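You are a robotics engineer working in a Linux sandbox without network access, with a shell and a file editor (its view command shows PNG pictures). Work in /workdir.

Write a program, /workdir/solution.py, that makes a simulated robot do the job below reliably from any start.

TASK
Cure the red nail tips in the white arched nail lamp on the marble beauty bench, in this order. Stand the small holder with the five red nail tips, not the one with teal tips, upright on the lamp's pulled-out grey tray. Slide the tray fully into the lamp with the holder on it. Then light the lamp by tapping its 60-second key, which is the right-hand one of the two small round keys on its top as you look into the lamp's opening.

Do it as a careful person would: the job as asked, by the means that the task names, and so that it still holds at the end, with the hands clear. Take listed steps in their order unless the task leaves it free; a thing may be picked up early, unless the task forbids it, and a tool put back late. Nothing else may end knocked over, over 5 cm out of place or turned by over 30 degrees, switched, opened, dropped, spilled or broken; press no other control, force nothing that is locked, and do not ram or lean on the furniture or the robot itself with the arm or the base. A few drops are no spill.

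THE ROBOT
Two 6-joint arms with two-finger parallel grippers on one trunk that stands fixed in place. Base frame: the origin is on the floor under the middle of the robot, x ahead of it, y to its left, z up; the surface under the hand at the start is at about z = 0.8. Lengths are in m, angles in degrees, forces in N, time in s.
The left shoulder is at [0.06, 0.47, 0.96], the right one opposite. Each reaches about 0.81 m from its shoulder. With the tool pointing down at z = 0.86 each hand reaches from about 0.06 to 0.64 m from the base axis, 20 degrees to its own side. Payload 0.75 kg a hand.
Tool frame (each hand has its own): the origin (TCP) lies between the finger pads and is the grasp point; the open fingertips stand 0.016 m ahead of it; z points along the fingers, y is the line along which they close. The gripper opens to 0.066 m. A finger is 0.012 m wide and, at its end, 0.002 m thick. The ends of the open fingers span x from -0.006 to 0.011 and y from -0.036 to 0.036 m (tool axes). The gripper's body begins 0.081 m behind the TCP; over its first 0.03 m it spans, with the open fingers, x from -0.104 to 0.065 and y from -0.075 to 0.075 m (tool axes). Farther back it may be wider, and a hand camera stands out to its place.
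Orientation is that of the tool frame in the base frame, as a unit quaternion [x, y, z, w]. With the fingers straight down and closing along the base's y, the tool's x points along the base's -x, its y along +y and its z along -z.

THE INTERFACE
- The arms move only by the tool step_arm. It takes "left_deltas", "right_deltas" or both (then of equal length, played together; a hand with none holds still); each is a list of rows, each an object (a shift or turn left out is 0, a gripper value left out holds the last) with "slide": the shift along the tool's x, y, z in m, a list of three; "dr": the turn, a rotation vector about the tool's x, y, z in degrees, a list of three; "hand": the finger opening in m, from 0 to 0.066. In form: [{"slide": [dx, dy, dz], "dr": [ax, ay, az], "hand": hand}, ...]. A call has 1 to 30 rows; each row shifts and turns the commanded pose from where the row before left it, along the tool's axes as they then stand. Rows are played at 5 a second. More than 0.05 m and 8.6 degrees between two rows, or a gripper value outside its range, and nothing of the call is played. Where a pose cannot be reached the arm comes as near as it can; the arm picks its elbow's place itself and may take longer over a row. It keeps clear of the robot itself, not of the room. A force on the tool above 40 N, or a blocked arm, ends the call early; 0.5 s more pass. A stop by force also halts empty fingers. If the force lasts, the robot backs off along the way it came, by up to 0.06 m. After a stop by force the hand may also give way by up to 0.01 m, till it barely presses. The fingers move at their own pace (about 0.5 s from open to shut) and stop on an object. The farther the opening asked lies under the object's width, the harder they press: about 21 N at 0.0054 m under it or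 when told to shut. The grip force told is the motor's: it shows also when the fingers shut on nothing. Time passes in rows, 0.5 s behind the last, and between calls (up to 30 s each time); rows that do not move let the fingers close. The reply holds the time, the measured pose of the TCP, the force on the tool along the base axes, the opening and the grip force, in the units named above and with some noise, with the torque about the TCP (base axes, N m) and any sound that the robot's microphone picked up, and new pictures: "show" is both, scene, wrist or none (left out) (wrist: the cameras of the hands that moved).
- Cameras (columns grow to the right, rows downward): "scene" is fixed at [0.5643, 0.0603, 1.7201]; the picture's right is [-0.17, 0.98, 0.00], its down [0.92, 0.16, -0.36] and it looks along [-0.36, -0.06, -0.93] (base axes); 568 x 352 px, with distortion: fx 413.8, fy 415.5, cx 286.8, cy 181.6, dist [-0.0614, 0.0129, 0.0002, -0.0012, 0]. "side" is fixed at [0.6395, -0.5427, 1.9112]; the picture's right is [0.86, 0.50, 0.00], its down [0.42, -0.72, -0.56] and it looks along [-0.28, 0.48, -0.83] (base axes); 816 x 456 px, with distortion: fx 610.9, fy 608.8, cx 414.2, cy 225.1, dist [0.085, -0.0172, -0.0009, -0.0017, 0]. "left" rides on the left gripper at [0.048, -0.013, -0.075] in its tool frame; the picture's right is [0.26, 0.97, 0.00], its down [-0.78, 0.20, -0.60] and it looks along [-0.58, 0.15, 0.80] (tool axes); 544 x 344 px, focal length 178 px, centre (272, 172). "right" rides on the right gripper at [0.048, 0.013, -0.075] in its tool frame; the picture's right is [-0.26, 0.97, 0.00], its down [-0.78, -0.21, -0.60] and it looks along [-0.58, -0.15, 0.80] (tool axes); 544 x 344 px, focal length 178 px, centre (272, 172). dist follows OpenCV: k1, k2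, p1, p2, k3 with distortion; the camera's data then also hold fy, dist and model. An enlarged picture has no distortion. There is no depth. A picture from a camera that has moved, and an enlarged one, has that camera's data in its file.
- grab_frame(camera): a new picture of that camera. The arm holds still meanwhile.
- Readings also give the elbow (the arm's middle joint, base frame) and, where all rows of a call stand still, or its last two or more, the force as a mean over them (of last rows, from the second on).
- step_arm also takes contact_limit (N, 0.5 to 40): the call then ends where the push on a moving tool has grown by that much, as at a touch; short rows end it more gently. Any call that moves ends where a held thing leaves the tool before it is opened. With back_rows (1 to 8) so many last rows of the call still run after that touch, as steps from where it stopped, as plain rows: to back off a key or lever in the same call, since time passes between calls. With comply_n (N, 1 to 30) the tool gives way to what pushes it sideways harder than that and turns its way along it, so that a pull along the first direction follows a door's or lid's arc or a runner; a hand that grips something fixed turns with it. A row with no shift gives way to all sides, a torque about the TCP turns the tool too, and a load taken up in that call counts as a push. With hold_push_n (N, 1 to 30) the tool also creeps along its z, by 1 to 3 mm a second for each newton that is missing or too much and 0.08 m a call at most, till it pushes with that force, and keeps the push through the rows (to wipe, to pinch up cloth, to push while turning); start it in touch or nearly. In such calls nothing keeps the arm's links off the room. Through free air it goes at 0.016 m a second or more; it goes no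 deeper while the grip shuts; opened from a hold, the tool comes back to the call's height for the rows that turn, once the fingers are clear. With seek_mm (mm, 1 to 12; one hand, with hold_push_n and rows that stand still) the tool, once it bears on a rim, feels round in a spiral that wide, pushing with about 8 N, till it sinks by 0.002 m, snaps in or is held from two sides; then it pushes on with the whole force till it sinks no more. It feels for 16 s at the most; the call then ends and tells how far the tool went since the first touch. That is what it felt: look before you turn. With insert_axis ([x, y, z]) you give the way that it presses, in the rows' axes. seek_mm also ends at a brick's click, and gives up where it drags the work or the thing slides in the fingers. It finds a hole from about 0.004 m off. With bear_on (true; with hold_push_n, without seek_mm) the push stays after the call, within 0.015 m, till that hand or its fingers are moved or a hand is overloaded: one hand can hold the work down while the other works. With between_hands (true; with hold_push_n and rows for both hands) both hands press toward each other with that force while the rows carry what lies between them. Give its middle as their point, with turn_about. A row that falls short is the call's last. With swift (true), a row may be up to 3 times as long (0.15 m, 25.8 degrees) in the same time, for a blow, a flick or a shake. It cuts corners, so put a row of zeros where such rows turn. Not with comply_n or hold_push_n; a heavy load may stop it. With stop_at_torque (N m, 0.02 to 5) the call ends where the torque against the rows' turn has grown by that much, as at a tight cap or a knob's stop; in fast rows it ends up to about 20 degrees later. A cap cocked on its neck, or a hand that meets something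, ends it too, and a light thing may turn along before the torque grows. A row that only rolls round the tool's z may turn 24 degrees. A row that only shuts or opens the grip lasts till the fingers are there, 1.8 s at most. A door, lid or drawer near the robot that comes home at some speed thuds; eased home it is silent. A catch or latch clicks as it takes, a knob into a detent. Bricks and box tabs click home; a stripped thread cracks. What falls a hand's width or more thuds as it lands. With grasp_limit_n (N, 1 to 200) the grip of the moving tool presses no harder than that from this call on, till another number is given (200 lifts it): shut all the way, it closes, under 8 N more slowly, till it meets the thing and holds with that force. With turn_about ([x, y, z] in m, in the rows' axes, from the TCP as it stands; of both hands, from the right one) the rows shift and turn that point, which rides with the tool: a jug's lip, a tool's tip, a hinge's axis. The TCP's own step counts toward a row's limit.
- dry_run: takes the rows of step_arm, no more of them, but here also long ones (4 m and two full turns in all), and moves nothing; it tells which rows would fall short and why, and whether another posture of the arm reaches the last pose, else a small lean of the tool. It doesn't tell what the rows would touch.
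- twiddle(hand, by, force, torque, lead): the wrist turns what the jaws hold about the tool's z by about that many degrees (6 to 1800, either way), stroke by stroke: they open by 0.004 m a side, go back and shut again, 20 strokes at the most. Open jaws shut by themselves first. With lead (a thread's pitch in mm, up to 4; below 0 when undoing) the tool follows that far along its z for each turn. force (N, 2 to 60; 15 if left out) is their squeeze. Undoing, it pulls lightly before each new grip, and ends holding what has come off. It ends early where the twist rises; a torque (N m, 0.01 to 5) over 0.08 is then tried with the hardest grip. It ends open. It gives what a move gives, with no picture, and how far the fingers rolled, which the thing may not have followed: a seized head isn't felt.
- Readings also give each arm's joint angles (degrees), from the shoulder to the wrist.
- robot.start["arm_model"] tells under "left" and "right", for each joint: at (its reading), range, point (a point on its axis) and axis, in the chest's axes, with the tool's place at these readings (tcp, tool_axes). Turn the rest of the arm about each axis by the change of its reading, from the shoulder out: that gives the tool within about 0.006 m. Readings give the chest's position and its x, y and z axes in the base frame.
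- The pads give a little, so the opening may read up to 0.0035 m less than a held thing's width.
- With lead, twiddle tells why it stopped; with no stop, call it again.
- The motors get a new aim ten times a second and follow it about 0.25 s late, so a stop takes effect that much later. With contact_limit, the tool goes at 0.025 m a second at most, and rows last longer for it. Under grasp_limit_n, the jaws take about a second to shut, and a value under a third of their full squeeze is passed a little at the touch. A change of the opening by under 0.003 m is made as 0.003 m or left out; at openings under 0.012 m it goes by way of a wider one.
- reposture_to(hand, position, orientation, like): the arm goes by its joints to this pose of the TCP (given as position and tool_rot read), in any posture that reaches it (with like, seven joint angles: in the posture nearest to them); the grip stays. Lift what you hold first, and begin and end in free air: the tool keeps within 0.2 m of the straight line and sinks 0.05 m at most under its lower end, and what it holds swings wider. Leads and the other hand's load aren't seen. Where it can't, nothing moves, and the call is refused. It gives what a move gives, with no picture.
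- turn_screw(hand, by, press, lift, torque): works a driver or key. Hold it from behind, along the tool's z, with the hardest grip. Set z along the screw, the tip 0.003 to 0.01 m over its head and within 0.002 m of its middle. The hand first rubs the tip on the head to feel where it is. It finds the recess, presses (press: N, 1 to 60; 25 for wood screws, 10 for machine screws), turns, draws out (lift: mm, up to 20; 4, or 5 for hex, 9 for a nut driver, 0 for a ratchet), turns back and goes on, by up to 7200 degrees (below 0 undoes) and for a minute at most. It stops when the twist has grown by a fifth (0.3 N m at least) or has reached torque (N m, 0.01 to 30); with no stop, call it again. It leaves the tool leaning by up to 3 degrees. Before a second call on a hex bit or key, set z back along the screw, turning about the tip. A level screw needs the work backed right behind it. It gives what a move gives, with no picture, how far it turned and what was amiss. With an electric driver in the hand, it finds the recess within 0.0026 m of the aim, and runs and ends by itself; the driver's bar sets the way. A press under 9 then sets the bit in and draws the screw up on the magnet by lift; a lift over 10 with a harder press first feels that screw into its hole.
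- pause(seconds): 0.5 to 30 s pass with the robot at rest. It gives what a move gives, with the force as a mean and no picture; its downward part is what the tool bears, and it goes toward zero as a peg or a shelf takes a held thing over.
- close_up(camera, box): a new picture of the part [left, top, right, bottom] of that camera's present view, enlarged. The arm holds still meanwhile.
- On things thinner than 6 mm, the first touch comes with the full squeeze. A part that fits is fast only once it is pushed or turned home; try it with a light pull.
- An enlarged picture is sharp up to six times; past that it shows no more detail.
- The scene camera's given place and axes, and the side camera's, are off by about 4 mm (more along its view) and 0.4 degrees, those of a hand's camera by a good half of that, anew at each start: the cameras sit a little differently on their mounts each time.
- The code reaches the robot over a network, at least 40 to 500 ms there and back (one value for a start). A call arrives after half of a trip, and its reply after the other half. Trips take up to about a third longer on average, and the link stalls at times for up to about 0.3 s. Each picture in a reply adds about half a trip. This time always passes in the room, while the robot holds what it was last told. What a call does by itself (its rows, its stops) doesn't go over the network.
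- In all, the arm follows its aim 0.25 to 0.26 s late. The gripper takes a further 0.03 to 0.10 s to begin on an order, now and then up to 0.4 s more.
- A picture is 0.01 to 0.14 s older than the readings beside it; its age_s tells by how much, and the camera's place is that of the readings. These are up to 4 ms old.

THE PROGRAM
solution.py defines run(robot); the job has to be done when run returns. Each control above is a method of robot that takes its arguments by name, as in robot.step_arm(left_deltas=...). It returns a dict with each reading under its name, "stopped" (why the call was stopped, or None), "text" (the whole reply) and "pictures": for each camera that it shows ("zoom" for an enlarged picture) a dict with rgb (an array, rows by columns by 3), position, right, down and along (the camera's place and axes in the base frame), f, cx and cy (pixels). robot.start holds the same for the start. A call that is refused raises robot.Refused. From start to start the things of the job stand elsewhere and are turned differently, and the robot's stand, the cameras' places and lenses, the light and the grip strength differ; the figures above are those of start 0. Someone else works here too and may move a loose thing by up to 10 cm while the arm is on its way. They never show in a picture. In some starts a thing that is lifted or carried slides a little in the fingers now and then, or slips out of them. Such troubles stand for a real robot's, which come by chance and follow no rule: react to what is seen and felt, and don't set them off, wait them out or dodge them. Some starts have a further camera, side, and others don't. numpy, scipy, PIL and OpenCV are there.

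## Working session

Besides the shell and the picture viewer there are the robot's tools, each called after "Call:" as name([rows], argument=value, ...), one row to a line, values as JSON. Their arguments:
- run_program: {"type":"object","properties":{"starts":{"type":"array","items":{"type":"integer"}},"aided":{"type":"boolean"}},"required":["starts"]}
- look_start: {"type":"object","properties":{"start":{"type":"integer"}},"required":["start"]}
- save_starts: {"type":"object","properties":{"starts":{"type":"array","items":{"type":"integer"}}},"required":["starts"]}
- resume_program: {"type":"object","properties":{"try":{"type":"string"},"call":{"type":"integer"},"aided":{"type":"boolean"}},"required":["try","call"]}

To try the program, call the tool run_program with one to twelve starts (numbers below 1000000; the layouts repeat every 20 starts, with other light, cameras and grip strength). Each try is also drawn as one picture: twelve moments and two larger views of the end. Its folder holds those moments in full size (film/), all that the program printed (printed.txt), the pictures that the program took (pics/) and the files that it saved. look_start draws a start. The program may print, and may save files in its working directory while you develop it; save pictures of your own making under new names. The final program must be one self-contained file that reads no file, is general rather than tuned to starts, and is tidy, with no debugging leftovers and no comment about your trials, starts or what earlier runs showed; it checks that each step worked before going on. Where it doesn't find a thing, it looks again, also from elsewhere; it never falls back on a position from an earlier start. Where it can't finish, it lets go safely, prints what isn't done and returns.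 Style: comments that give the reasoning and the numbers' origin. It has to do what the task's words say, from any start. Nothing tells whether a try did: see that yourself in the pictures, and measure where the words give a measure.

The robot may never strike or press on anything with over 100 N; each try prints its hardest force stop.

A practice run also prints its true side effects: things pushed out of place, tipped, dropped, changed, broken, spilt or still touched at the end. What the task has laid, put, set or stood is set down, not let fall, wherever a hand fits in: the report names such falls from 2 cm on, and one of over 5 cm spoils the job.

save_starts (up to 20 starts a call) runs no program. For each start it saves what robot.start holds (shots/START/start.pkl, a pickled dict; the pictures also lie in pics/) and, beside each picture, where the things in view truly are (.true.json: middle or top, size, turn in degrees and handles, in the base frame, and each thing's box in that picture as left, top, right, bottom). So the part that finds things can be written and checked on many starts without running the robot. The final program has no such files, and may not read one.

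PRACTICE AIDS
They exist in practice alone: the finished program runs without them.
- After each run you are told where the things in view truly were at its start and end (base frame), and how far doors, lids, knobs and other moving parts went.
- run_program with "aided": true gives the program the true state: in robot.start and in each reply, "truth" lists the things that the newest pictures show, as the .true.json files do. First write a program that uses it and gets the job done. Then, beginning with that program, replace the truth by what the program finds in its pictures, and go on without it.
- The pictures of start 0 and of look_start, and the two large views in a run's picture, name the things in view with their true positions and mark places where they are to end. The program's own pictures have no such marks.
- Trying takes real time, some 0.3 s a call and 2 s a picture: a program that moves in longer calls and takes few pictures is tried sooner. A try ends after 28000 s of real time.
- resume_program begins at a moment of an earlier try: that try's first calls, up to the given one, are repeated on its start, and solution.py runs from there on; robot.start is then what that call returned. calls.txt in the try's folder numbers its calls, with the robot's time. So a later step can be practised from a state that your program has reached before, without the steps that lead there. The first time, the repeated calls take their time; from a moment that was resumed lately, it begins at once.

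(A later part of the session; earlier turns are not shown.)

```bash
cd /workdir && wc -l dev/main.py dev/tail.py && sed -n 1,420p dev/main.py
```

```text
 1005 dev/main.py
   52 dev/tail.py
 1057 total
"""Stand the red nail tips on the lamp's tray, slide the tray in, tap the 60 s key.

The fixed cameras tell roughly where things are.  The arms' own readings are some
millimetres and degrees off, so each arm first calibrates itself by looking at the lamp,
and every step is aimed and then checked with the hand's camera.  All looking is done by
fitting the outlines of the coloured parts to the picture.

Lengths are in m.  Poses are 4 x 4 matrices in the base frame unless said otherwise.
"""
from collections import namedtuple
from itertools import product

import cv2
import numpy as np
from numpy.linalg import inv, norm
from scipy.ndimage import map_coordinates
from scipy.optimize import least_squares, minimize
from scipy.spatial.transform import Rotation

DEG = np.pi / 180
BENCH = 0.8  # height of the work top, as given; the calibration takes up what it is off


class Trouble(Exception):
    """A step did not work.  The job backs off, looks again and tries anew."""


# --------------------------------------------------------------------------- poses

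def pose(shift=(0, 0, 0), turn=(0, 0, 0)):
    """The pose with this origin and this rotation vector (rad)."""
    matrix = np.eye(4)
    matrix[:3, :3] = cv2.Rodrigues(np.array(turn, float))[0]
    matrix[:3, 3] = shift
    return matrix


def nudge(six):
    return pose(six[:3], six[3:6])


def apply(matrix, points):
    return np.asarray(points) @ matrix[:3, :3].T + matrix[:3, 3]


def raised(matrix, height):
    return pose((0, 0, height)) @ matrix


def difference(start, end):
    """Shift and rotation vector that lead from one pose to another, in the outer axes."""
    turn = Rotation.from_matrix(end[:3, :3] @ start[:3, :3].T).as_rotvec()
    return np.r_[end[:3, 3] - start[:3, 3], turn]


def line(start, end, step=0.02, turn=5 * DEG):
    """Evenly spaced poses on the straight way from start (left out) to end."""
    way = difference(start, end)
    count = int(max(norm(way[:3]) / step, norm(way[3:]) / turn)) + 1
    poses = []
    for part in np.arange(1, count + 1) / count:
        poses.append(pose(turn=part * way[3:]) @ start)
        poses[-1][:3, 3] = start[:3, 3] + part * way[:3]
    return poses


def heading_of(matrix):
    return np.arctan2(matrix[1, 0], matrix[0, 0])


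def lean_of(matrix):
    return np.arccos(np.clip(matrix[2, 2], -1, 1))


# --------------------------------------------------------------------------- shapes
# The sizes were measured on enlarged pictures.  A part is a colour and the corners of a
# convex body; a block is two opposite corners.

def ring(radius):
    angles = np.linspace(0, 2 * np.pi, 16, endpoint=False)
    return radius * np.c_[np.cos(angles), np.sin(angles)]


def prism(outline, bottom, top):
    return np.vstack([np.c_[outline, np.full(len(outline), z)] for z in (bottom, top)])


def corners(block):
    return np.array(list(product(*zip(*block))))


def lattice(block, step):
    """Points all through a block, at most a step apart."""
    return np.array(list(product(*(np.linspace(low, high, int((high - low) / step) + 2)
                                   for low, high in zip(*block)))))


# A holder: the origin is the middle of its underside, x runs along the row of tips.
HOLDER_WIDTH = 0.032
HOLDER_BLOCK = ((-0.048, -0.016, 0.0), (0.048, 0.016, 0.026))
TIPS_HEIGHT = 0.026
NAIL = np.vstack([ring(0.0054)[:9] + (0, 0.0066),
                  [(-0.006, -0.006), (-0.004, -0.008), (0.004, -0.008), (0.006, -0.006)]])
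TIPS = {colour: [(colour, prism(NAIL + (0.018 * k, 0), 0.0247, TIPS_HEIGHT))
                 for k in range(-2, 3)] for colour in ("red", "teal")}

# The lamp: the origin is on the bench under the point between the keys, x leads into the
# opening and y to the left of one who looks into it.
LAMP_BLOCK = ((-0.040, -0.104, 0.0), (0.114, 0.104, 0.104))
KEY_60 = np.array([0.0, -0.018, 0.104])
DISPLAY_BLOCK = ((0.041, -0.022, 0.1013), (0.061, 0.022, 0.1033))
LAMP_TOP = [("pink", prism(ring(0.01) + (0, y), 0.100, 0.104)) for y in (-0.018, 0.018)]
LAMP_TOP.append(("black", corners(DISPLAY_BLOCK)))

# The tray, in the lamp's axes when it is pulled out; it slides in along x.
TRAVEL = 0.115
FLOOR = 0.009
PLATE_BLOCK = ((-0.165, -0.074, 0.0), (-0.040, 0.074, FLOOR))
LIP_BLOCK = ((-0.1712, -0.074, 0.006), (-0.1648, 0.074, 0.018))
KNOB_BLOCK = ((-0.1915, -0.0085, 0.0), (-0.1712, 0.0085, 0.0225))
KNOB_HEAD = np.vstack([prism(ring(0.0084), -0.188, -0.183), prism(ring(0.0046), -0.1915, -0.18)])
KNOB_STEM = prism(ring(0.0035), -0.18, -0.1712)
TRAY_FRONT = [("pink", corners(LIP_BLOCK))] + [("pink", piece[:, [2, 0, 1]] + (0, 0, 0.014))
                                               for piece in (KNOB_HEAD, KNOB_STEM)]

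# The gripper, in the tool's axes.  A finger is given by sections: z, x from, x to, thickness.
FINGER = np.array([(0.016, -0.0013, 0.0087, 0.0015), (-0.004, -0.0046, 0.015, 0.004),
                   (-0.030, -0.012, 0.024, 0.022), (-0.060, -0.020, 0.034, 0.040)])
FINGERTIP = np.array([0.0037, 0.0, 0.016])  # the middle of the shut fingers' end
HALF_TIP = 0.005
GRIPPER_BODY = lattice(((-0.104, -0.075, -0.111), (0.065, 0.075, -0.078)), 0.017)
WIDE = 0.066


def hand_pose(fingertip, heading, tilt):
    """The tool with its fingertips at a point, tilted from straight down toward a heading."""
    turned = pose(fingertip, (0, 0, heading * DEG)) @ pose(turn=(0, np.pi - tilt * DEG, 0))
    return turned @ pose(-FINGERTIP)


def finger(side, opening, sections=FINGER):
    return np.array([(x, side * (opening / 2 + y), z) for z, left, right, thick in sections
                     for x in (left, (left + right) / 2, right) for y in (0, thick)])


def hand_points(opening):
    """Points all over the gripper, for judging how near it comes to things."""
    depths = np.linspace(FINGER[-1, 0], FINGER[0, 0], 20)
    sections = np.transpose([np.interp(depths, FINGER[::-1, 0], row) for row in FINGER[::-1].T])
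    return np.vstack([GRIPPER_BODY] + [finger(side, opening, sections) for side in (-1, 1)])


def clearance(points, obstacles):
    """The least distance of the points from any (pose, block); below 0 if one is inside."""
    least = np.inf
    for place, (low, high) in obstacles:
        local = apply(inv(place), points)
        beyond = np.maximum(low - local, local - high)
        distance = norm(np.maximum(beyond, 0), axis=1) + np.minimum(beyond.max(axis=1), 0)
        least = min(least, distance.min())
    return least


# --------------------------------------------------------------------------- seeing

# values and covariance: what was fitted; seen: the share of the outline that is in view;
# matched: the share of that which lies on an edge of the right colour.
Fit = namedtuple("Fit", "values covariance seen matched")


def trusted(fit):
    return fit.seen > 0.4 and fit.matched > 0.72


def spread(*deviations):
    return np.diag(np.hstack(deviations) ** 2)


class View:
    """One picture, split into the colours that matter."""

    def __init__(self, picture):
        self.picture = picture
        self.pose = pose(picture["position"])
        axes = np.transpose([picture[name] for name in ("right", "down", "along")])
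        self.pose[:3, :3] = Rotation.from_matrix(axes).as_matrix()
        self.rgb = rgb = cv2.GaussianBlur(picture["rgb"].astype(np.float32), (0, 0), 0.8)
        self.size = np.array(rgb.shape[1::-1])
        light = rgb.max(axis=2)
        self.light = light = light / max(np.percentile(light, 80), 1)
        # This mix of logarithms is blind to shade and to the marble's brown veins, and its
        # median over the bright parts is the camera's colour cast.  It is about 0.15 on the
        # lamp's pink parts, over 1 on red tips and near -1 on teal ones.
        tint = np.log(rgb + 10) @ np.float32([1, -1.7, 0.7])
        self.tint = tint = tint - np.median(tint[light >= min(0.75, light.max())])
        red = (tint > 0.6) & (light > 0.2) & (rgb[..., 0] > 1.5 * rgb[..., 2])
        near_red = cv2.dilate(red.astype(np.uint8), np.ones((7, 7))) > 0
        self.masks = {"red": red, "teal": (tint < -0.4) & (light > 0.2),
                      "pink": (tint > 0.075) & (light > 0.2) & ~near_red,
                      "black": (light < 0.35) | (tint > 0.3)}
        self.hidden = np.zeros(light.shape, bool)

    def project(self, points):
        """Pixel indices (column, row) of points that are given in the camera's axes."""
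        lens = self.picture
        depth = np.maximum(points[..., 2], 0.005)
        x, y = points[..., 0] / depth, points[..., 1] / depth
        if "dist" in lens:
            k1, k2, p1, p2, k3 = lens["dist"]
            r2 = np.minimum(x * x + y * y, 2.0)
            grow = 1 + r2 * (k1 + r2 * (k2 + r2 * k3))
            x, y = (x * grow + 2 * p1 * x * y + p2 * (r2 + 2 * x * x),
                    y * grow + 2 * p2 * x * y + p1 * (r2 + 2 * y * y))
        return np.stack([lens["cx"] + lens["f"] * x,
                         lens["cy"] + lens.get("fy", lens["f"]) * y], axis=-1) - 0.5

    def paint(self, bodies):
        """The mask that convex bodies (camera's axes) cover."""
        mask = np.zeros(self.hidden.shape, np.uint8)
        for body in bodies:
            eighths = np.round(8 * np.clip(self.project(body), -4000, 4000)).astype(np.int32)
            cv2.fillConvexPoly(mask, cv2.convexHull(eighths), 1, shift=3)
        return mask

    def hide(self, bodies):
        self.hidden |= cv2.dilate(self.paint(bodies), np.ones((7, 7))) > 0

    def sample(self, image, points):
        """The image's values at a grid of points (camera's axes)."""
        at = self.project(points).astype(np.float32)
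        return cv2.remap(image.astype(np.float32), at[..., 0], at[..., 1], cv2.INTER_LINEAR)

    def search(self, camera, parts, mask):
        """The likeliest places for a thing that stands on the bench, the best first.

        The mask is seen from straight above, in the plane of the parts' tops, and compared
        with their plan at every heading."""
        cell, half = 0.002, 36
        height = BENCH + max(body[:, 2].max() for _, body in parts)
        x, y = np.meshgrid(np.arange(0.05, 0.85, cell), np.arange(-0.6, 0.6, cell))
        above = self.sample(mask & ~self.hidden,
                            apply(inv(camera), np.dstack([x, y, np.full_like(x, height)])))
        best, best_heading = np.zeros(x.shape), np.zeros(x.shape)
        for heading in np.arange(0, 360, 6) * DEG:
            plan = np.zeros((2 * half + 1,) * 2, np.uint8)
            for _, body in parts:
                cells = apply(pose(turn=(0, 0, heading)), body)[:, :2] / cell + half
                cv2.fillConvexPoly(plan, cv2.convexHull(np.int32(8 * cells)), 1, shift=3)
            around = cv2.dilate(plan, np.ones((11, 11))) - plan
            kernel = plan / plan.sum() - around / around.sum()
            score = cv2.filter2D(above, -1, kernel, borderType=cv2.BORDER_CONSTANT)
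            best_heading[score > best] = heading
            best = np.maximum(best, score)
        places = []
        while len(places) < 3 and best.max() > 0.2:
            at = np.unravel_index(best.argmax(), best.shape)
            places.append(pose((x[at], y[at], BENCH), (0, 0, best_heading[at])))
            best[np.hypot(x - x[at], y - y[at]) < 0.04] = 0
        return places

    def outline(self, groups, places):
        """Points on the parts' visible outlines, their groups and colours, and the share seen."""
        hulls = []
        for group, (parts, place) in enumerate(zip(groups, places)):
            for colour, body in parts:
                pixels = self.project(apply(place, body)).astype(np.float32)
                order = cv2.convexHull(pixels, returnPoints=False).ravel()
                hulls.append((group, colour, body[order], pixels[order]))
        points, owners, colours, shares = [], [], [], []
        for group, colour, rim, pixels in hulls:
            run = np.r_[0, np.cumsum(norm(np.roll(pixels, -1, axis=0) - pixels, axis=1))]
            steps = np.linspace(0, run[-1], int(np.clip(run[-1] / 2, 8, 100)), endpoint=False)
            spots = np.transpose([np.interp(steps, run, np.r_[row, row[0]]) for row in rim.T])
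            seen = apply(places[group], spots)
            at = self.project(seen)
            keep = (at > 3).all(axis=1) & (at < self.size - 4).all(axis=1) & (seen[:, 2] > 0.01)
            keep[keep] = ~self.hidden[tuple(at[keep].round().astype(int).T[::-1])]
            shares.append(keep.mean())
            for *_, other in hulls:
                if other is not pixels:
                    keep &= [cv2.pointPolygonTest(other, tuple(spot), True) < -1 for spot in at]
            points.append(spots[keep])
            owners += [group] * keep.sum()
            colours += [colour] * keep.sum()
        return np.vstack(points), np.array(owners, int), np.array(colours, str), np.mean(shares)

    def edge_distance(self, colour):
        """Pixels to the nearest edge of a colour, below 0 inside it."""
        mask = self.masks[colour].astype(np.uint8)
        signed = np.clip(cv2.distanceTransform(1 - mask, cv2.DIST_L2, 5)
                         - cv2.distanceTransform(mask, cv2.DIST_L2, 5), -30, 30)
        return cv2.GaussianBlur(signed - 0.5 * np.sign(signed), (0, 0), 0.8)

    def best_shift(self, groups, places, roam):
        """The shift of the whole picture, up to roam pixels, at which the parts cover most."""
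        score = 0
        for colour in {colour for parts in groups for colour, _ in parts} - {"black"}:
            drawn = self.paint(apply(place, body) for parts, place in zip(groups, places)
                               for kind, body in parts if kind == colour)
            around = cv2.dilate(drawn, np.ones((9, 9))) - drawn
            found = np.where(self.hidden, 0, np.where(self.masks[colour], 1, -0.3))
            score = score + cv2.matchTemplate(np.pad(found, roam).astype(np.float32),
                                              np.float32(drawn - 0.4 * around), cv2.TM_CCORR)
        return np.array(np.unravel_index(score.argmax(), score.shape)[::-1]) - roam

    def fit(self, groups, place, values, covariance, roam=0):
        """Adjust values so that the parts' outlines fall on the picture's edges.

        groups are lists of parts, place(values) gives each group's pose in the camera's
        axes, and values and covariance are what is believed beforehand."""
        root, count = np.linalg.cholesky(covariance), len(values)
        distances = {colour: self.edge_distance(colour)
                     for colour in sorted({colour for parts in groups for colour, _ in parts})}
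        # The unknowns are in standard deviations.  The last ones let each colour's patches be
        # a little fatter or thinner than the parts, as blur makes them.
        unknowns = np.zeros(count + len(distances))

        def places(unknowns):
            return np.array(place(values + root @ unknowns[:count]))

        def seen_points(unknowns):
            mine = places(unknowns)[owners]
            return np.einsum("nij,nj->ni", mine[:, :3, :3], points) + mine[:, :3, 3]

        def misses(unknowns):
            seen = seen_points(unknowns)
            at, miss = self.project(seen), np.zeros(len(seen))
            for (colour, distance), fatter in zip(distances.items(), unknowns[count:]):
                mine = colours == colour
                miss[mine] = map_coordinates(distance, at[mine].T[::-1], order=1,
                                             mode="nearest") + 0.7 * fatter
            # An edge is good to 0.7 pixels, and the shapes are good to 0.3 mm.
            return miss / np.hypot(0.7, 0.0003 * self.picture["f"] / seen[:, 2])

        def softened(unknowns, width):
            miss = misses(unknowns) / width
            return np.r_[0.5 * np.sign(miss) * np.sqrt(np.log1p(miss ** 2)), unknowns]

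        for width in [None] * (roam > 0) + [5, 2.5, 1.2, 1]:
            points, owners, colours, seen = self.outline(groups, places(unknowns))
            if len(points) < 20:
                return Fit(values, covariance, 0, 0)
            if width is None:
                aim = self.project(seen_points(unknowns))
                aim += self.best_shift(groups, places(unknowns), roam)
                result = least_squares(lambda u: np.r_[
                    (self.project(seen_points(u)) - aim).ravel() / np.sqrt(len(aim)), u], unknowns)
            else:
                result = least_squares(softened, unknowns, args=(width,), max_nfev=12)
            unknowns = result.x
        left = inv(result.jac.T @ result.jac)[:count, :count]
        return Fit(values + root @ unknowns[:count], root @ left @ root.T, seen,
                   np.mean(np.abs(misses(unknowns)) < 1.6))

    def fit_holder(self, camera, colour, guess, doubt, roam=0):
        """The pose of a holder near a guess, and the fit; doubt is per axis of the holder."""
        def place(values):
            return [inv(camera) @ guess @ nudge(values)]

        fit = self.fit([TIPS[colour]], place, np.zeros(6), spread(doubt), roam)
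        return guess @ nudge(fit.values), fit


# --------------------------------------------------------------------------- moving

JOINTS = [0, 1, 3, 4, 5, 6]  # of the seven that are read, the third does not move
SHOULDER, ELBOW, FOREARM, WRIST = 1, 2, 3, 4

# By how much a joint's order must lead it while it turns forward (first row) or backward:
# friction and sag, measured in free moves.  The shoulder's is for a reach of 0.4 m.
LEADS = DEG * np.array([[0.1, -0.3, -0.1, 0.15, 0.25, 0.15],
                        [-0.2, -2.1, -0.9, -0.15, -0.15, -0.25]])

# What an arm's calibration holds, with the deviations to be expected: the joints' offsets,
# the arm's stand against the fixed camera, and a small rest that holds only near one look.
OFFSETS, STAND, REST = slice(0, 6), slice(6, 12), slice(12, 18)
REST_DOUBT = spread([0.0008] * 3, [0.25 * DEG] * 3)
CALIBRATION_DOUBT = spread(np.array([0.7, 0.7, 0.7, 2.5, 2.5, 2.5]) * DEG,
                           [0.012, 0.012, 0.008], np.array([0.2, 0.2, 1.0]) * DEG,
                           np.sqrt(np.diag(REST_DOUBT)))


class Arm:
    """One arm, moved in true poses: calibration and friction are allowed for in here."""

    def __init__(self, robot, name):
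        self.robot, self.name = robot, name
        self.side = 1 if name == "left" else -1
        start, model = robot.start, robot.start["arm_model"][name]
        chest = pose(start["chest position"])
        self.zero = np.array(model["at"])[JOINTS] * DEG
        self.limits = np.array(model["range"])[JOINTS].T * DEG
        self.pivots = apply(chest, model["point"])[JOINTS]
        axes = np.array(model["axis"])[JOINTS]
        self.axes = axes / norm(axes, axis=1, keepdims=True)
        self.twists = np.zeros((6, 4, 4))
        self.twists[:, :3, :3] = [np.cross(np.eye(3), axis) for axis in self.axes]
        self.twists[:, :3, 3] = np.cross(self.pivots, self.axes)
        self.tool_at_zero = chest @ pose(model["tcp"])
        self.tool_at_zero[:3, :3] = Rotation.from_matrix(
            np.transpose(model["tool_axes"])).as_matrix()

        self.calibration, self.doubt = np.zeros(18), CALIBRATION_DOUBT.copy()
        self.calibrated = self.parked = False
        self.leads, self.backward = LEADS.copy(), np.zeros(6, int)
        self.note(start)
        self.order = None  # the commanded joint angles; None while they are not known
        self.mount = inv(self.forward(self.joints)[0]) @ View(start["pictures"][name]).pose

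    # ---- kinematics

    def forward(self, joints):
        """The tool's pose at these joint angles, and its Jacobian."""
        chain, pivots, axes = np.eye(4), [], []
        for twist, pivot, axis, angle in zip(self.twists, self.pivots, self.axes,
                                             joints - self.zero):
            pivots.append(apply(chain, pivot))
            axes.append(chain[:3, :3] @ axis)
            chain = chain @ (np.eye(4) + np.sin(angle) * twist
                             + (1 - np.cos(angle)) * twist @ twist)
```

```bash
cd /workdir && sed -n 420,900p dev/main.py
```

```text
                             + (1 - np.cos(angle)) * twist @ twist)
        tool = chain @ self.tool_at_zero
        return tool, np.hstack([np.cross(axes, tool[:3, 3] - np.array(pivots)), axes]).T

    def inverse(self, tool, joints):
        """The joint angles near the given ones that reach a pose, or None."""
        for _ in range(25):
            now, jacobian = self.forward(joints)
            miss = difference(now, tool)
            if np.abs(miss).max() < 1e-5:
                return joints
            step = np.linalg.solve(jacobian.T @ jacobian + 1e-5 * np.eye(6), jacobian.T @ miss)
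            joints = joints + step * min(1, 0.4 / np.abs(step).max())
        return None

    def true_pose(self, joints, calibration):
        tool = self.forward(joints + calibration[OFFSETS])[0]
        return nudge(calibration[STAND]) @ tool @ nudge(calibration[REST])

    @property
    def tool(self):
        return self.true_pose(self.joints, self.calibration)

    def joints_for(self, tool, near=None):
        """The readings at which the tool truly has this pose, or None."""
        offsets = self.calibration[OFFSETS]
        bare = inv(nudge(self.calibration[STAND])) @ tool @ inv(nudge(self.calibration[REST]))
        if near is None:
            # Elbow up and the tool down, swung to the pose's bearing and rolled to its heading.
            near = np.array([0, 30, 70, 0, 70, 0]) * DEG
            to_pose, to_zero = (p[:3, 3] - self.pivots[0] for p in (tool, self.tool_at_zero))
            swing = np.arctan2(to_pose[1], to_pose[0]) - np.arctan2(to_zero[1], to_zero[0])
            near[0] = self.zero[0] + swing * self.axes[0, 2]
            now, jacobian = self.forward(near)
            near[5] = difference(now, tool)[3:] @ jacobian[3:, 5]
        joints = self.inverse(bare, near + offsets)
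        return None if joints is None else joints - offsets

    def strain(self, tool):
        """0 for an easy pose, growing toward the arm's limits, infinite beyond them.

        The arm is straight at an elbow reading of 11 degrees and gets hard to steer well
        before that; near a wrist reading of 0 the forearm would have to spin."""
        joints = self.joints_for(tool)
        if joints is None:
            return np.inf
        room = np.minimum(joints - self.limits[0], self.limits[1] - joints).min()
        margins = np.array([joints[ELBOW] - 38 * DEG, joints[WRIST] - 14 * DEG, room - 8 * DEG])
        if margins.min() < 0:
            return np.inf
        return np.sum(np.maximum(0, 1 - margins / (25 * DEG)) ** 2)

    def within_reach(self, tool):
        """A pose to look from, drawn toward the shoulder as far as ease demands."""
        inward = (self.pivots[0] - tool[:3, 3]) * (1, 1, 0)
        options = [pose(k * 0.01 * inward / norm(inward)) @ tool for k in range(20)]
        return next((option for option in options if self.strain(option) < 0.5), tool)

    # ---- motion

    def note(self, reply):
        """Take in a reply.  Its pose is told more finely than its joint angles."""
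        self.reply = reply
        read = pose(reply[self.name + "_position"],
                    Rotation.from_quat(reply[self.name + "_tool_rot"]).as_rotvec())
        rough = np.array(reply[self.name + "_joint angles"])[JOINTS] * DEG
        fine = self.inverse(read, rough)
        self.joints = rough if fine is None else fine
        self.opening = reply[self.name + "_finger_gap"]

    def lead(self, joints, backward):
        return self.leads[backward, range(6)] * self.lead_scale(joints)

    def lead_scale(self, joints):
        """The shoulder's friction grows with the lever of the hand's weight."""
        hand = apply(self.forward(joints)[0], (0, 0, -0.15))
        scale = np.ones(6)
        scale[SHOULDER] = max(norm((hand - self.pivots[0])[:2]), 0.15) / 0.4
        return scale

    def jump(self, order):
        """Go by the joints.  This is the one way to make the commanded pose known."""
        tool = self.forward(order)[0]
        before = self.joints
        self.note(self.robot.reposture_to(
            hand=self.name, position=tool[:3, 3].tolist(),
            orientation=Rotation.from_matrix(tool[:3, :3]).as_quat().tolist(),
            like=np.insert(order / DEG, 2, 0).tolist()))
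        moved = np.abs(self.joints - before) > 0.15 * DEG
        self.backward = np.where(moved, self.joints < before, self.backward)
        self.order = None if self.reply["stopped"] else order

    def play(self, rows, **options):
        """Play rows; False if the call ended early, which leaves the order unknown."""
        self.parked = False
        for first in range(0, len(rows), 30):
            self.note(self.robot.step_arm(**{self.name + "_deltas": rows[first:first + 30]},
                                          **options))
            if self.reply["stopped"] or "out of reach" in self.reply["text"]:
                self.order = None
                return False
        return True

    def rows(self, poses):
        """The rows that lead through commanded poses, the first of which is the present one."""
        rows, last = [], poses[0]
        for goal in poses[1:]:
            for point in line(last, goal, 0.045, 8 * DEG):  # inside a row's limits
                step = difference(np.eye(4), inv(last) @ point)
                rows.append({"slide": step[:3].tolist(), "dr": (step[3:] / DEG).tolist()})
                last = point
        return rows

    def move(self, *goals, step=0.02, pushing=False, **options):
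        """Go straight through true poses, each joint's order leading it against its friction.

        What the lead is off by just now is carried into the move, so that short moves correct
        it.  It fades as a joint turns, unless the tool is pushing and needs it for the load."""
        known, start = self.order is not None, self.joints
        backward = self.backward.copy()
        order = self.order if known else start
        extra = (order - start - self.lead(start, backward)) * known
        joints, turning_point, last = start, start, self.tool
        poses = [self.forward(order)[0]]
        for goal in goals:
            for point in line(last, goal, step):
                before, joints = joints, self.joints_for(point, joints)
                if joints is None or np.abs(joints - before).max() > 30 * DEG:
                    raise Trouble(f"the {self.name} arm cannot reach")
                # A joint counts as reversed once it is 0.12 degrees back from its farthest.
                gained = (joints - turning_point) * (1 - 2 * backward)
                reverses = gained < -0.12 * DEG
                turning_point = np.where((gained > 0) | reverses, joints, turning_point)
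                backward = np.where(reverses, 1 - backward, backward)
                if not pushing:
                    extra = extra * ~reverses * np.exp(-np.abs(joints - before) / (8 * DEG))
                order = joints + self.lead(joints, backward) + extra
                poses.append(self.forward(order)[0])
            last = goal
        self.backward = backward
        if not self.play(self.rows(poses), **options):
            return False
        if not known:
            self.jump(order)
        elif not pushing:
            turned = (self.joints - start) * (1 - 2 * backward) > 1 * DEG
            error = (order - self.joints - self.lead(joints, backward)) / self.lead_scale(joints)
            self.leads[backward, range(6)] += 0.25 * turned * error
        self.order = order
        return True

    def go(self, *goals, **options):
        if not self.move(*goals, **options):
            raise Trouble(f"the {self.name} arm was stopped ({self.reply['stopped']})")

    def miss(self, goal):
        """From where the fingertips are to where they should be."""
        return apply(goal, FINGERTIP) - apply(self.tool, FINGERTIP)

    def settle(self, goal, across=0.001, upward=0.003, **options):
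        """Go to a pose and correct till the fingertips are near enough, four times at most."""
        for _ in range(4):
            self.go(goal, **options)
            miss = self.miss(goal)
            if norm(miss[:2]) < across and abs(miss[2]) < upward:
                break

    def grip(self, opening):
        self.play([{"hand": opening}, {}, {}])

    def park(self):
        """Draw the hand in, high beside its own shoulder, out of the fixed cameras' way."""
        if self.parked:
            return
        if self.tool[2, 3] < BENCH + 0.16:
            self.go(self.within_reach(raised(self.tool, BENCH + 0.19 - self.tool[2, 3])))
        self.jump(self.joints_for(hand_pose((0.2, 0.35 * self.side, BENCH + 0.27), 0, 0)))
        self.parked = True

    # ---- the hand's camera

    @property
    def camera(self):
        return self.tool @ self.mount

    def look(self):
        reply = self.robot.grab_frame(camera=self.name)
        self.note(reply)
        return self.without_fingers(View(reply["pictures"][self.name]))

    def without_fingers(self, view):
        view.hide(apply(inv(self.mount), finger(side, self.opening)) for side in (-1, 1))
        return view

    def find_mount(self, views):
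        """Shift the camera on the hand till the open fingers' edges are where it sees them."""
        (tip, left, right, thick), (back, far_left, far_right, far_thick) = FINGER[:2]
        to_camera, points, normals = inv(self.mount), [], []
        for side in (-1, 1):
            ends = np.array([(far_right, far_thick, back), (right, thick, tip), (right, 0, tip),
                             (left, 0, tip), (far_left, 0, back)])
            ends = apply(to_camera, (ends + (0, self.opening / 2, 0)) * (1, side, 1))
            for first, second in (ends[0:2], ends[2:4], ends[3:5]):
                along = views[0].project(second) - views[0].project(first)
                points += list(np.linspace(first, second, 12)[1:-1])
                normals += [side * np.array([-along[1], along[0]]) / norm(along)] * 10
        slopes = [np.gradient(view.light)[::-1] for view in views]

        def sharpness(shift_mm):
            at = views[0].project(points - 0.001 * shift_mm[..., None, :])
            total = 0
            for slope in slopes:
                rise = sum(map_coordinates(part, [at[..., 1], at[..., 0]], order=1) * normal
                           for part, normal in zip(slope, np.transpose(normals)))
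                total = total + np.sqrt(np.maximum(rise, 0) + 0.001).mean(axis=-1)
            return total

        grid = np.array(list(product(np.arange(-9.0, 10), repeat=3)))
        rough = grid[sharpness(grid).argmax()]
        fine = minimize(lambda shift: -sharpness(shift), rough, method="Nelder-Mead", options={
            "initial_simplex": rough + 0.5 * np.eye(4, 3), "xatol": 0.03}).x
        self.mount = self.mount @ pose(0.001 * fine)

    def sight_lamp(self, view, joints, lamp, slide, slide_doubt=0.0005, roam=0):
        """Improve the calibration by a view of the lamp.  Gives the tray's slide, or None."""
        values, doubt = np.r_[self.calibration, slide], np.zeros((19, 19))
        values[REST] = 0
        doubt[:12, :12], doubt[REST, REST], doubt[18, 18] = (self.doubt[:12, :12], REST_DOUBT,
                                                             slide_doubt ** 2)

        def place(values):
            top = inv(self.true_pose(joints, values) @ self.mount) @ lamp
            return top, top @ pose((values[18], 0, 0))

        fit = view.fit([LAMP_TOP, TRAY_FRONT], place, values, doubt, roam)
        if not trusted(fit):
            return None
        self.calibration, self.doubt = fit.values[:18], fit.covariance[:18, :18]
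        return fit.values[18]


# --------------------------------------------------------------------------- the job

# The fingertips take the holder's low base from just above the bench.  It is carried with
# its underside 14 mm over the other holder's tips.
GRIP_HEIGHT = 0.0015
CARRY_HEIGHT = 0.040
# Where the holder is to stand: a little ahead of the middle of the tray (x = -0.105), which
# keeps the gripper's body off the lamp's face.
STAND_X = -0.117
# A holder's doubt along its own axes and about them, as seen from afar and from the hand.
ROUGH_DOUBT = [0.006, 0.006, 0.002, 2 * DEG, 2 * DEG, 6 * DEG]
CLOSE_DOUBT = [0.008, 0.008, 0.004, 1 * DEG, 3 * DEG, 5 * DEG]
# From these the lamp is seen with the wrist turned three ways, which tells its offsets
# apart: fingertips in the lamp's axes, heading and tilt, for the left arm.
CALIBRATION_VIEWS = [((-0.23, 0.00, 0.15), -5, 8), ((-0.19, 0.05, 0.12), -40, 15),
                     ((-0.13, 0.07, 0.12), -85, 15)]

Transfer = namedtuple("Transfer", "cost arm grasp opening goal")


class Job:
    def __init__(self, robot):
        self.robot = robot
        self.arms = [Arm(robot, "left"), Arm(robot, "right")]
        self.lamp = self.red = self.teal = None
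        self.slide = 0.0  # how far the tray is in

    # ---- finding things

    def overviews(self):
        """Views of the bench: the fixed cameras first, then the hands' from above."""
        for arm in self.arms:
            arm.park()
        for name in ("scene", "side"):
            if name in self.robot.start["pictures"]:
                view = View(self.robot.grab_frame(camera=name)["pictures"][name])
                yield name, view, view.pose
        for arm in self.arms:
            arm.grip(WIDE)
            for y in (0.15, 0.0):
                arm.go(arm.within_reach(hand_pose((0.33, y * arm.side, BENCH + 0.2), 0, 0)))
                yield arm.name, arm.look(), arm.camera
            arm.park()

    def close_up(self, name, view, camera, points):
        """An enlarged view of the part of a picture that holds the points."""
        at = view.project(apply(inv(camera), points))
        low = np.clip(at.min(axis=0) - 12, 0, view.size - 24)
        high = np.clip(at.max(axis=0) + 12, low + 24, view.size)
        reply = self.robot.close_up(camera=name, box=[int(edge) for edge in (*low, *high)])
        return View(reply["pictures"]["zoom"])

    def find_lamp(self):
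        """Find the two keys and the display, then make sure by the tray's front."""
        for name, view, camera in self.overviews():
            glow = (view.tint > 0.06) & (view.light > 0.2)
            for guess in view.search(camera, LAMP_TOP, glow):
                def place(values):
                    top = inv(camera) @ guess @ nudge(values)
                    return top, top @ pose((self.slide, 0, 0))

                around = np.vstack([corners(DISPLAY_BLOCK), corners(LIP_BLOCK),
                                    corners(KNOB_BLOCK)])
                zoom = self.close_up(name, view, camera, apply(guess, around))
                top = zoom.fit([LAMP_TOP], lambda values: place(values)[:1], np.zeros(6),
                               spread(0.005, 0.005, 0.002, np.array([0.5, 0.5, 5]) * DEG), 10)
                fit = zoom.fit([LAMP_TOP, TRAY_FRONT], place, top.values,
                               spread(0.003, 0.003, 0.004, np.array([1, 1, 1.5]) * DEG))
                if trusted(fit):
                    found = guess @ nudge(fit.values)
                    self.lamp = pose((*found[:2, 3], BENCH), (0, 0, heading_of(found)))
                    return
        raise Trouble("the lamp is not to be seen")

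    def find_holder(self, colour, name, view, camera):
        for guess in view.search(camera, TIPS[colour], view.masks[colour]):
            zoom = self.close_up(name, view, camera, apply(guess, corners(HOLDER_BLOCK)))
            # The tips are not quite in the middle, so it matters which way round they are.
            found, fit = max((zoom.fit_holder(camera, colour, guess @ pose(turn=(0, 0, turn)),
                                              ROUGH_DOUBT, 20) for turn in (0, np.pi)),
                             key=lambda result: result[1].matched)
            if trusted(fit):
                return found
        return None

    def survey(self, red_too=True):
        """Find the holders anew, since either may have been moved."""
        teal = red = None
        for name, view, camera in self.overviews():
            if teal is None:
                teal = self.find_holder("teal", name, view, camera)
            if red is None and red_too:
                red = self.find_holder("red", name, view, camera)
            if teal is not None and (red is not None or not red_too):
                break
        self.teal = teal
        if red_too:
            if red is None:
                raise Trouble("the holder with the red tips is not to be seen")
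            self.red = red

    def calibrate(self, arm):
        if arm.calibrated:
            return
        arm.calibration, arm.doubt = np.zeros(18), CALIBRATION_DOUBT.copy()
        arm.grip(WIDE)
        looks = []
        for (x, y, z), heading, tilt in CALIBRATION_VIEWS:
            arm.go(arm.within_reach(
                self.lamp @ hand_pose((x, y * arm.side, z), heading * arm.side, tilt)))
            looks.append((arm.look(), arm.joints))
        arm.find_mount([view for view, _ in looks])
        good = 0
        for view, joints in looks:
            # 6 degrees and a centimetre are up to 45 pixels, till one view has been fitted.
            good += arm.sight_lamp(arm.without_fingers(view), joints, self.lamp, self.slide,
                                   roam=12 if good else 45) is not None
        if good < 2:
            raise Trouble(f"the {arm.name} hand's camera does not recognise the lamp")
        arm.calibrated = True

    @property
    def tray(self):
        return self.lamp @ pose((self.slide, 0, 0))

    def obstacles(self):
        things = [(self.lamp, LAMP_BLOCK)]
        things += [(self.tray, block) for block in (PLATE_BLOCK, LIP_BLOCK, KNOB_BLOCK)]
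        return things + ([] if self.teal is None else [(self.teal, HOLDER_BLOCK)])

    # ---- step 1: the holder onto the tray

    def plan_transfer(self, arms):
        """Choose the arm, the grasp (in the holder's axes) and the holder's place on the tray.

        The fingers close across the holder.  They may tilt along it, which the arm needs to
        reach the tray; it ends across the tray, where it has the most room."""
        obstacles, plans = self.obstacles(), []
        load = lattice(HOLDER_BLOCK, 0.012)
        for arm, flip, tilt in product(arms, (0, 180), (0, 10, 20, 28, 36)):
            grasps = []
            for along, opening in product((0, -0.012, 0.012), (0.050, 0.044, 0.040)):
                height = GRIP_HEIGHT + HALF_TIP * np.sin(tilt * DEG)
                grasp = hand_pose((along, 0, height), flip, tilt)
                room = min(clearance(apply(self.red @ grasp, hand_points(opening)), obstacles),
                           (opening - HOLDER_WIDTH) / 2)
                grasps.append((crowding(room, 0.009) + 25 * abs(along), grasp, opening))
            cost, grasp, opening = min(grasps, key=lambda option: option[0])
            pick = self.red @ grasp
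            cost += tilt / 30 + arm.strain(pick) + arm.strain(raised(pick, 0.05))
            if np.isinf(cost):
                continue
            moving = np.vstack([hand_points(0.046), apply(inv(grasp), load)])
            for skew in (0, 15):
                heading = (skew - 90) * arm.side - flip
                goal = self.tray @ pose((STAND_X, 0.004 * arm.side, FLOOR), (0, 0, heading * DEG))
                place = goal @ grasp
                above = raised(place, CARRY_HEIGHT - FLOOR)
                way = line(raised(pick, CARRY_HEIGHT), above, 0.03, 15 * DEG)
                room = min(clearance(apply(point, moving), obstacles) for point in way)
                room = min(room, clearance(apply(place, GRIPPER_BODY), obstacles))
                total = cost + skew / 40 + 2 * arm.strain(above) + crowding(room, 0.014)
                plans.append(Transfer(total, arm, grasp, opening, goal))
        best = min(plans, key=lambda plan: plan.cost, default=None)
        if best is None or np.isinf(best.cost):
            raise Trouble("no arm can take the holder to the tray")
        return best

    def sight_red(self, arm, guess, doubt=CLOSE_DOUBT, roam=25):
        found, fit = arm.look().fit_holder(arm.camera, "red", guess, doubt, roam)
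        if not trusted(fit):
            raise Trouble("the holder is not where it was")
        return found

    def stands_on_tray(self):
        """Whether the red holder is upright and all of its foot is on the tray's floor."""
        local = inv(self.tray) @ self.red
        foot = apply(local, corners(HOLDER_BLOCK)[::2])
        low, high = np.array(PLATE_BLOCK)[:, :2]
        return (lean_of(local) < 6 * DEG and abs(local[2, 3] - FLOOR) < 0.004
                and (foot[:, :2] > low + 0.002).all() and (foot[:, :2] < high - 0.004).all())

    def pick_up(self, plan):
        arm = plan.arm
        arm.grip(plan.opening)
        # Come in along the fingers: the holder stays in view, and they sweep no new room.
        far = self.red @ plan.grasp @ pose((0, 0, -0.085))
        arm.go(raised(far, max(0, arm.tool[2, 3] - far[2, 3])), far)
        for back in (0.065, 0.042):
            arm.go(self.red @ plan.grasp @ pose((0, 0, -back)))
            self.red = self.sight_red(arm, self.red)
        pick = self.red @ plan.grasp
        arm.settle(pick @ pose((0, 0, -0.034)), upward=0.004)
        arm.settle(pick @ pose((0, 0, -0.010)), across=0.0015, step=0.006, contact_limit=15)
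        self.red = self.sight_red(arm, self.red)
        pick = self.red @ plan.grasp
        if norm(arm.miss(pick @ pose((0, 0, -0.010)))) > 0.007:
            raise Trouble("the holder has shifted")
        arm.go(raised(pick, 0.002), step=0.004, contact_limit=15)
        arm.settle(pick, across=0.002, upward=0.0012, step=0.004, contact_limit=15)
        arm.grip(0.0)
        self.check_hold(arm)

    @staticmethod
    def check_hold(arm):
        # The pads give, so the opening may read 3.5 mm less than the width.
        if not HOLDER_WIDTH - 0.006 < arm.opening < HOLDER_WIDTH + 0.004:
            raise Trouble("the holder is not between the fingers")

    def held(self, arm, guess):
        """How the holder sits in the hand (tool's axes); it may slide there at any time."""
        self.check_hold(arm)
        doubt = [0.005, 0.001, 0.004, 1.5 * DEG, 8 * DEG, 1.5 * DEG]
        return inv(arm.tool) @ self.sight_red(arm, arm.tool @ guess, doubt, 0)

    def load_tray(self):
        self.survey()
        plan = self.plan_transfer(self.arms)
        arm = plan.arm
        self.calibrate(arm)
        self.pick_up(plan)
        arm.go(raised(arm.tool, BENCH + CARRY_HEIGHT - self.red[2, 3]), step=0.01)
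        held = self.held(arm, inv(plan.grasp))
        arm.go(raised(plan.goal, CARRY_HEIGHT - FLOOR) @ inv(held), step=0.015)
        for height in (0.014, 0.004):
            held = self.held(arm, held)
            arm.go(raised(plan.goal, height) @ inv(held), step=0.006)
        held = self.held(arm, held)
        arm.settle(raised(plan.goal, -0.0005) @ inv(held), across=0.004, upward=0.0012,
                   step=0.004, contact_limit=15)
        self.red = arm.tool @ held
        arm.grip(0.048)
        arm.go(arm.tool @ pose((0, 0, -0.05)), step=0.01)
        self.red = self.sight_red(arm, self.red)
        if not self.stands_on_tray():
            raise Trouble("the holder does not stand on the tray")

    # ---- step 2: the tray into the lamp

    def push_pose(self, arm, y, slide, tilt):
```

```bash
cd /workdir && sed -n 900,1400p dev/main.py; echo ------; cat dev/tail.py; cat dev/build.sh; ls runs
```

```text
    def push_pose(self, arm, y, slide, tilt):
        """Shut fingers against the lip's face; their leading corner is half way up it."""
        tip = (LIP_BLOCK[0][0] + slide - HALF_TIP * np.cos(tilt * DEG), y,
               0.0115 - HALF_TIP * np.sin(tilt * DEG))
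        return self.lamp @ hand_pose(tip, -15 * arm.side, tilt)

    def plan_push(self):
        """Choose the arm, the spot on the lip, and the tilts at the way's start and end."""
        others = [(self.lamp, LAMP_BLOCK)]
        others += [] if self.teal is None else [(self.teal, HOLDER_BLOCK)]
        hand, plans = hand_points(0), []
        for arm, y, first, last in product(self.arms, (-0.05, -0.036, -0.024, 0.024, 0.036, 0.05),
                                           (15, 28), (32, 42)):
            start = self.push_pose(arm, y, self.slide - 0.008, first)
            end = self.push_pose(arm, y, TRAVEL, last)
            cost = arm.strain(start) + 2 * arm.strain(end) + 6 * abs(y) + (last - first) / 100
            if np.isfinite(cost):
                room = min(clearance(apply(point, hand), others) for point in line(start, end))
                room = min(room, clearance(apply(start, hand), others + [(self.tray, KNOB_BLOCK)]))
                plans.append((cost + crowding(room, 0.012), arm, y, first, last))
        best = min(plans, key=lambda plan: plan[0], default=[np.inf])
        if np.isinf(best[0]):
            raise Trouble("no arm can push the tray")
        return best[1:]

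    def sight_tray(self, arm, doubt):
        """Measure the tray's slide against the keys, with both between the open fingers."""
        arm.go(arm.within_reach(self.tray @ hand_pose((-0.21, 0, 0.125), -8 * arm.side, 15)))
        arm.grip(WIDE)
        view = arm.look()
        slide = arm.sight_lamp(view, arm.joints, self.lamp, self.slide, doubt)
        if slide is None:
            raise Trouble("the tray is not to be seen")
        self.slide = slide
        return view

    def close_tray(self):
        self.survey(red_too=False)
        arm, y, first, last = self.plan_push()
        self.calibrate(arm)
        self.sight_tray(arm, 0.004)
        arm.grip(0.0)
        start = self.push_pose(arm, y, self.slide - 0.008, first)
        arm.go(raised(start, 0.07), raised(start, 0.04))
        arm.settle(raised(start, 0.03), across=0.0015)
        arm.go(raised(start, 0.004), step=0.006, contact_limit=15)
        arm.settle(start, across=0.003, upward=0.002, step=0.006, contact_limit=15)
        begin, reached = self.slide, self.slide - 0.008
        for _ in range(16):
            slide = min(reached + 0.016, TRAVEL + 0.002)
            tilt = np.interp(slide, (begin, TRAVEL), (first, last))
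            goal = self.push_pose(arm, y, slide, tilt)
            free = arm.move(goal, step=0.004, pushing=True)
            miss = arm.miss(goal) @ self.lamp[:3, :3]
            reached = slide - miss[0]
            print("push", round(slide, 4), round(reached, 4), (miss * 1000).round(1),
                  arm.reply[arm.name + "_ft_force"], free)
            if not free or reached > TRAVEL + 0.0005:
                break
        self.slide = min(reached, TRAVEL)
        arm.go(raised(arm.tool @ pose((0, 0, -0.03)), 0.03))
        self.sight_tray(arm, 0.004)
        if self.slide < TRAVEL - 0.0015:
            raise Trouble("the tray is not fully in")

    # ---- step 3: the key

    def key_pose(self, arm, tilt):
        """The shut fingers' lowest corner on the key's middle, pointing from the shoulder."""
        outward = KEY_60 - apply(inv(self.lamp), arm.pivots[0])
        tool = hand_pose(KEY_60, np.arctan2(outward[1], outward[0]) / DEG, tilt)
        return self.lamp @ tool @ pose((-HALF_TIP, 0, 0))

    def light_lamp(self):
        arm, tilt = min(product(self.arms, (25, 32, 39, 46)), key=lambda option: option[1] / 40
                        + 2 * option[0].strain(raised(self.key_pose(*option), 0.03)))
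        self.calibrate(arm)
        key = self.key_pose(arm, tilt)
        arm.grip(0.0)
        arm.go(raised(key @ pose((0, 0, -0.04)), 0.03), key @ pose((0, 0, -0.04)))
        arm.sight_lamp(arm.look(), arm.joints, self.lamp, self.slide)
        arm.settle(raised(key, 0.02), across=0.0015)
        arm.go(raised(key, 0.008), step=0.004)
        down = inv(arm.tool)[:3, :3] @ (0, 0, -1)
        arm.play([{"slide": (0.003 * down).tolist()}] * 9 + [{"slide": (-0.02 * down).tolist()}] * 2,
                 contact_limit=7, back_rows=2)
        print(arm.reply["text"].split("\n")[-3:], arm.miss(key))
        arm.order = None
        arm.go(raised(key @ pose((0, 0, -0.04)), 0.02))
        arm.look()
        arm.park()
        view = View(self.robot.grab_frame(camera="scene")["pictures"]["scene"])
        self.close_up("scene", view, view.pose, apply(self.lamp, corners(LAMP_BLOCK)))


def crowding(room, enough):
    """The cost of having only so much room; none if it is enough, infinite at a touch."""
    return np.inf if room <= 0 else 6 * max(0, 1 - room / enough) ** 2


def run(robot):
    job = Job(robot)
    job.find_lamp()
    job.load_tray()
    job.close_tray()
    job.light_lamp()
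------


# ---- development only: logging
import pickle, traceback, time
np.set_printoptions(precision=1, suppress=True, linewidth=200)
_LOG, _FITS, _N = [], [], [0]
_run, _fit, _move, _init = run, View.fit, Arm.move, Job.__init__
_J = []
def _jinit(self, robot):
    _init(self, robot); _J.append(self)
Job.__init__ = _jinit
def _dfit(self, groups, place, values, covariance, roam=0):
    f = _fit(self, groups, place, values, covariance, roam)
    d = f.values - values
    print(f"  fit#{len(_FITS)} c{_N[0]} {groups[0][0][0]} seen {f.seen:.2f} match {f.matched:.2f}", *( (d[:3]*1000, d[3:6]/DEG) if len(d) == 6 else
          (f.values[:6]/DEG, f.values[6:9]*1000, f.values[12:15]*1000, 'slide %.1f' % (f.values[-1]*1000))))
    im = self.picture['rgb'][:, :, ::-1].copy(); im[self.hidden] = im[self.hidden] // 2 + np.uint8([60, 0, 0])
    pl = np.array(place(f.values)); pts, own, _, _ = self.outline(groups, pl)
    for p, o in zip(pts, own):
        u = self.project(apply(pl[o], p)).round().astype(int); im[u[1], u[0]] = (0, 255, 0)
    cv2.imwrite(f'fit{len(_FITS):03d}.jpg', im, [cv2.IMWRITE_JPEG_QUALITY, 92]); _FITS.append(1)
    return f
View.fit = _dfit
def _dmove(self, *goals, **k):
    ok = _move(self, *goals, **k)
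    print(f"    mv c{_N[0]} {self.name[0]} t{self.reply['time']} to", apply(goals[-1], FINGERTIP)*1000, 'miss', self.miss(goals[-1])*1000, 'F', self.reply[self.name+'_ft_force'], 'el %.0f wr %.0f' % (self.joints[2]/DEG, self.joints[4]/DEG), 'gap', self.opening, '' if ok else self.reply['stopped'])
    return ok
Arm.move = _dmove
def _wrap(name):
    f = getattr(Job, name)
    def g(self, *a, **k):
        r = f(self, *a, **k)
        if name == 'plan_transfer': print('PLAN', round(r.cost, 2), r.arm.name, 'tilt %.0f' % (180 - lean_of(r.grasp)/DEG), r.grasp[:3, 3]*1000, r.opening, 'goal %.0f' % (heading_of(r.goal)/DEG))
        elif name == 'plan_push': print('PUSHPLAN', r[0].name, r[1:])
        else: print(name.upper(), 't', self.arms[0].reply['time'], self.arms[1].reply['time'], *[f"{n} {getattr(self, n)[:3, 3]*1000} {heading_of(getattr(self, n))/DEG:.1f}" for n in ('lamp', 'red', 'teal') if getattr(self, n) is not None])
        return r
    setattr(Job, name, g)
for _n in ('plan_transfer', 'plan_push', 'survey', 'find_lamp', 'load_tray', 'close_tray'): _wrap(_n)
class _Proxy:
    def __init__(self, robot): self._r = robot; self.start = robot.start; self.Refused = robot.Refused
    def __getattr__(self, name):
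        def call(**k):
            r = getattr(self._r, name)(**k); _N[0] += 1; _LOG.append((name, k, r))
            for l in r['text'].split('\n'):
                if any(w in l for w in ('sound', 'heard', 'click', 'thud', 'beep', 'microphone')): print('SOUND', _N[0], l)
            return r
        return call
def run(robot):
    _LOG.append(('start', {}, robot.start))
    try: _run(_Proxy(robot))
    except Exception: print(traceback.format_exc())
    pickle.dump(_LOG, open('log.pkl', 'wb'))
cd /workdir; cat dev/main.py dev/tail.py > solution.py; python3 -c "import solution"
002_start0
003_start0
003_start2
004_start2
004_start3
004_start6
```

```bash
cd /workdir && sh dev/build.sh && echo ok
```

```text
ok
```

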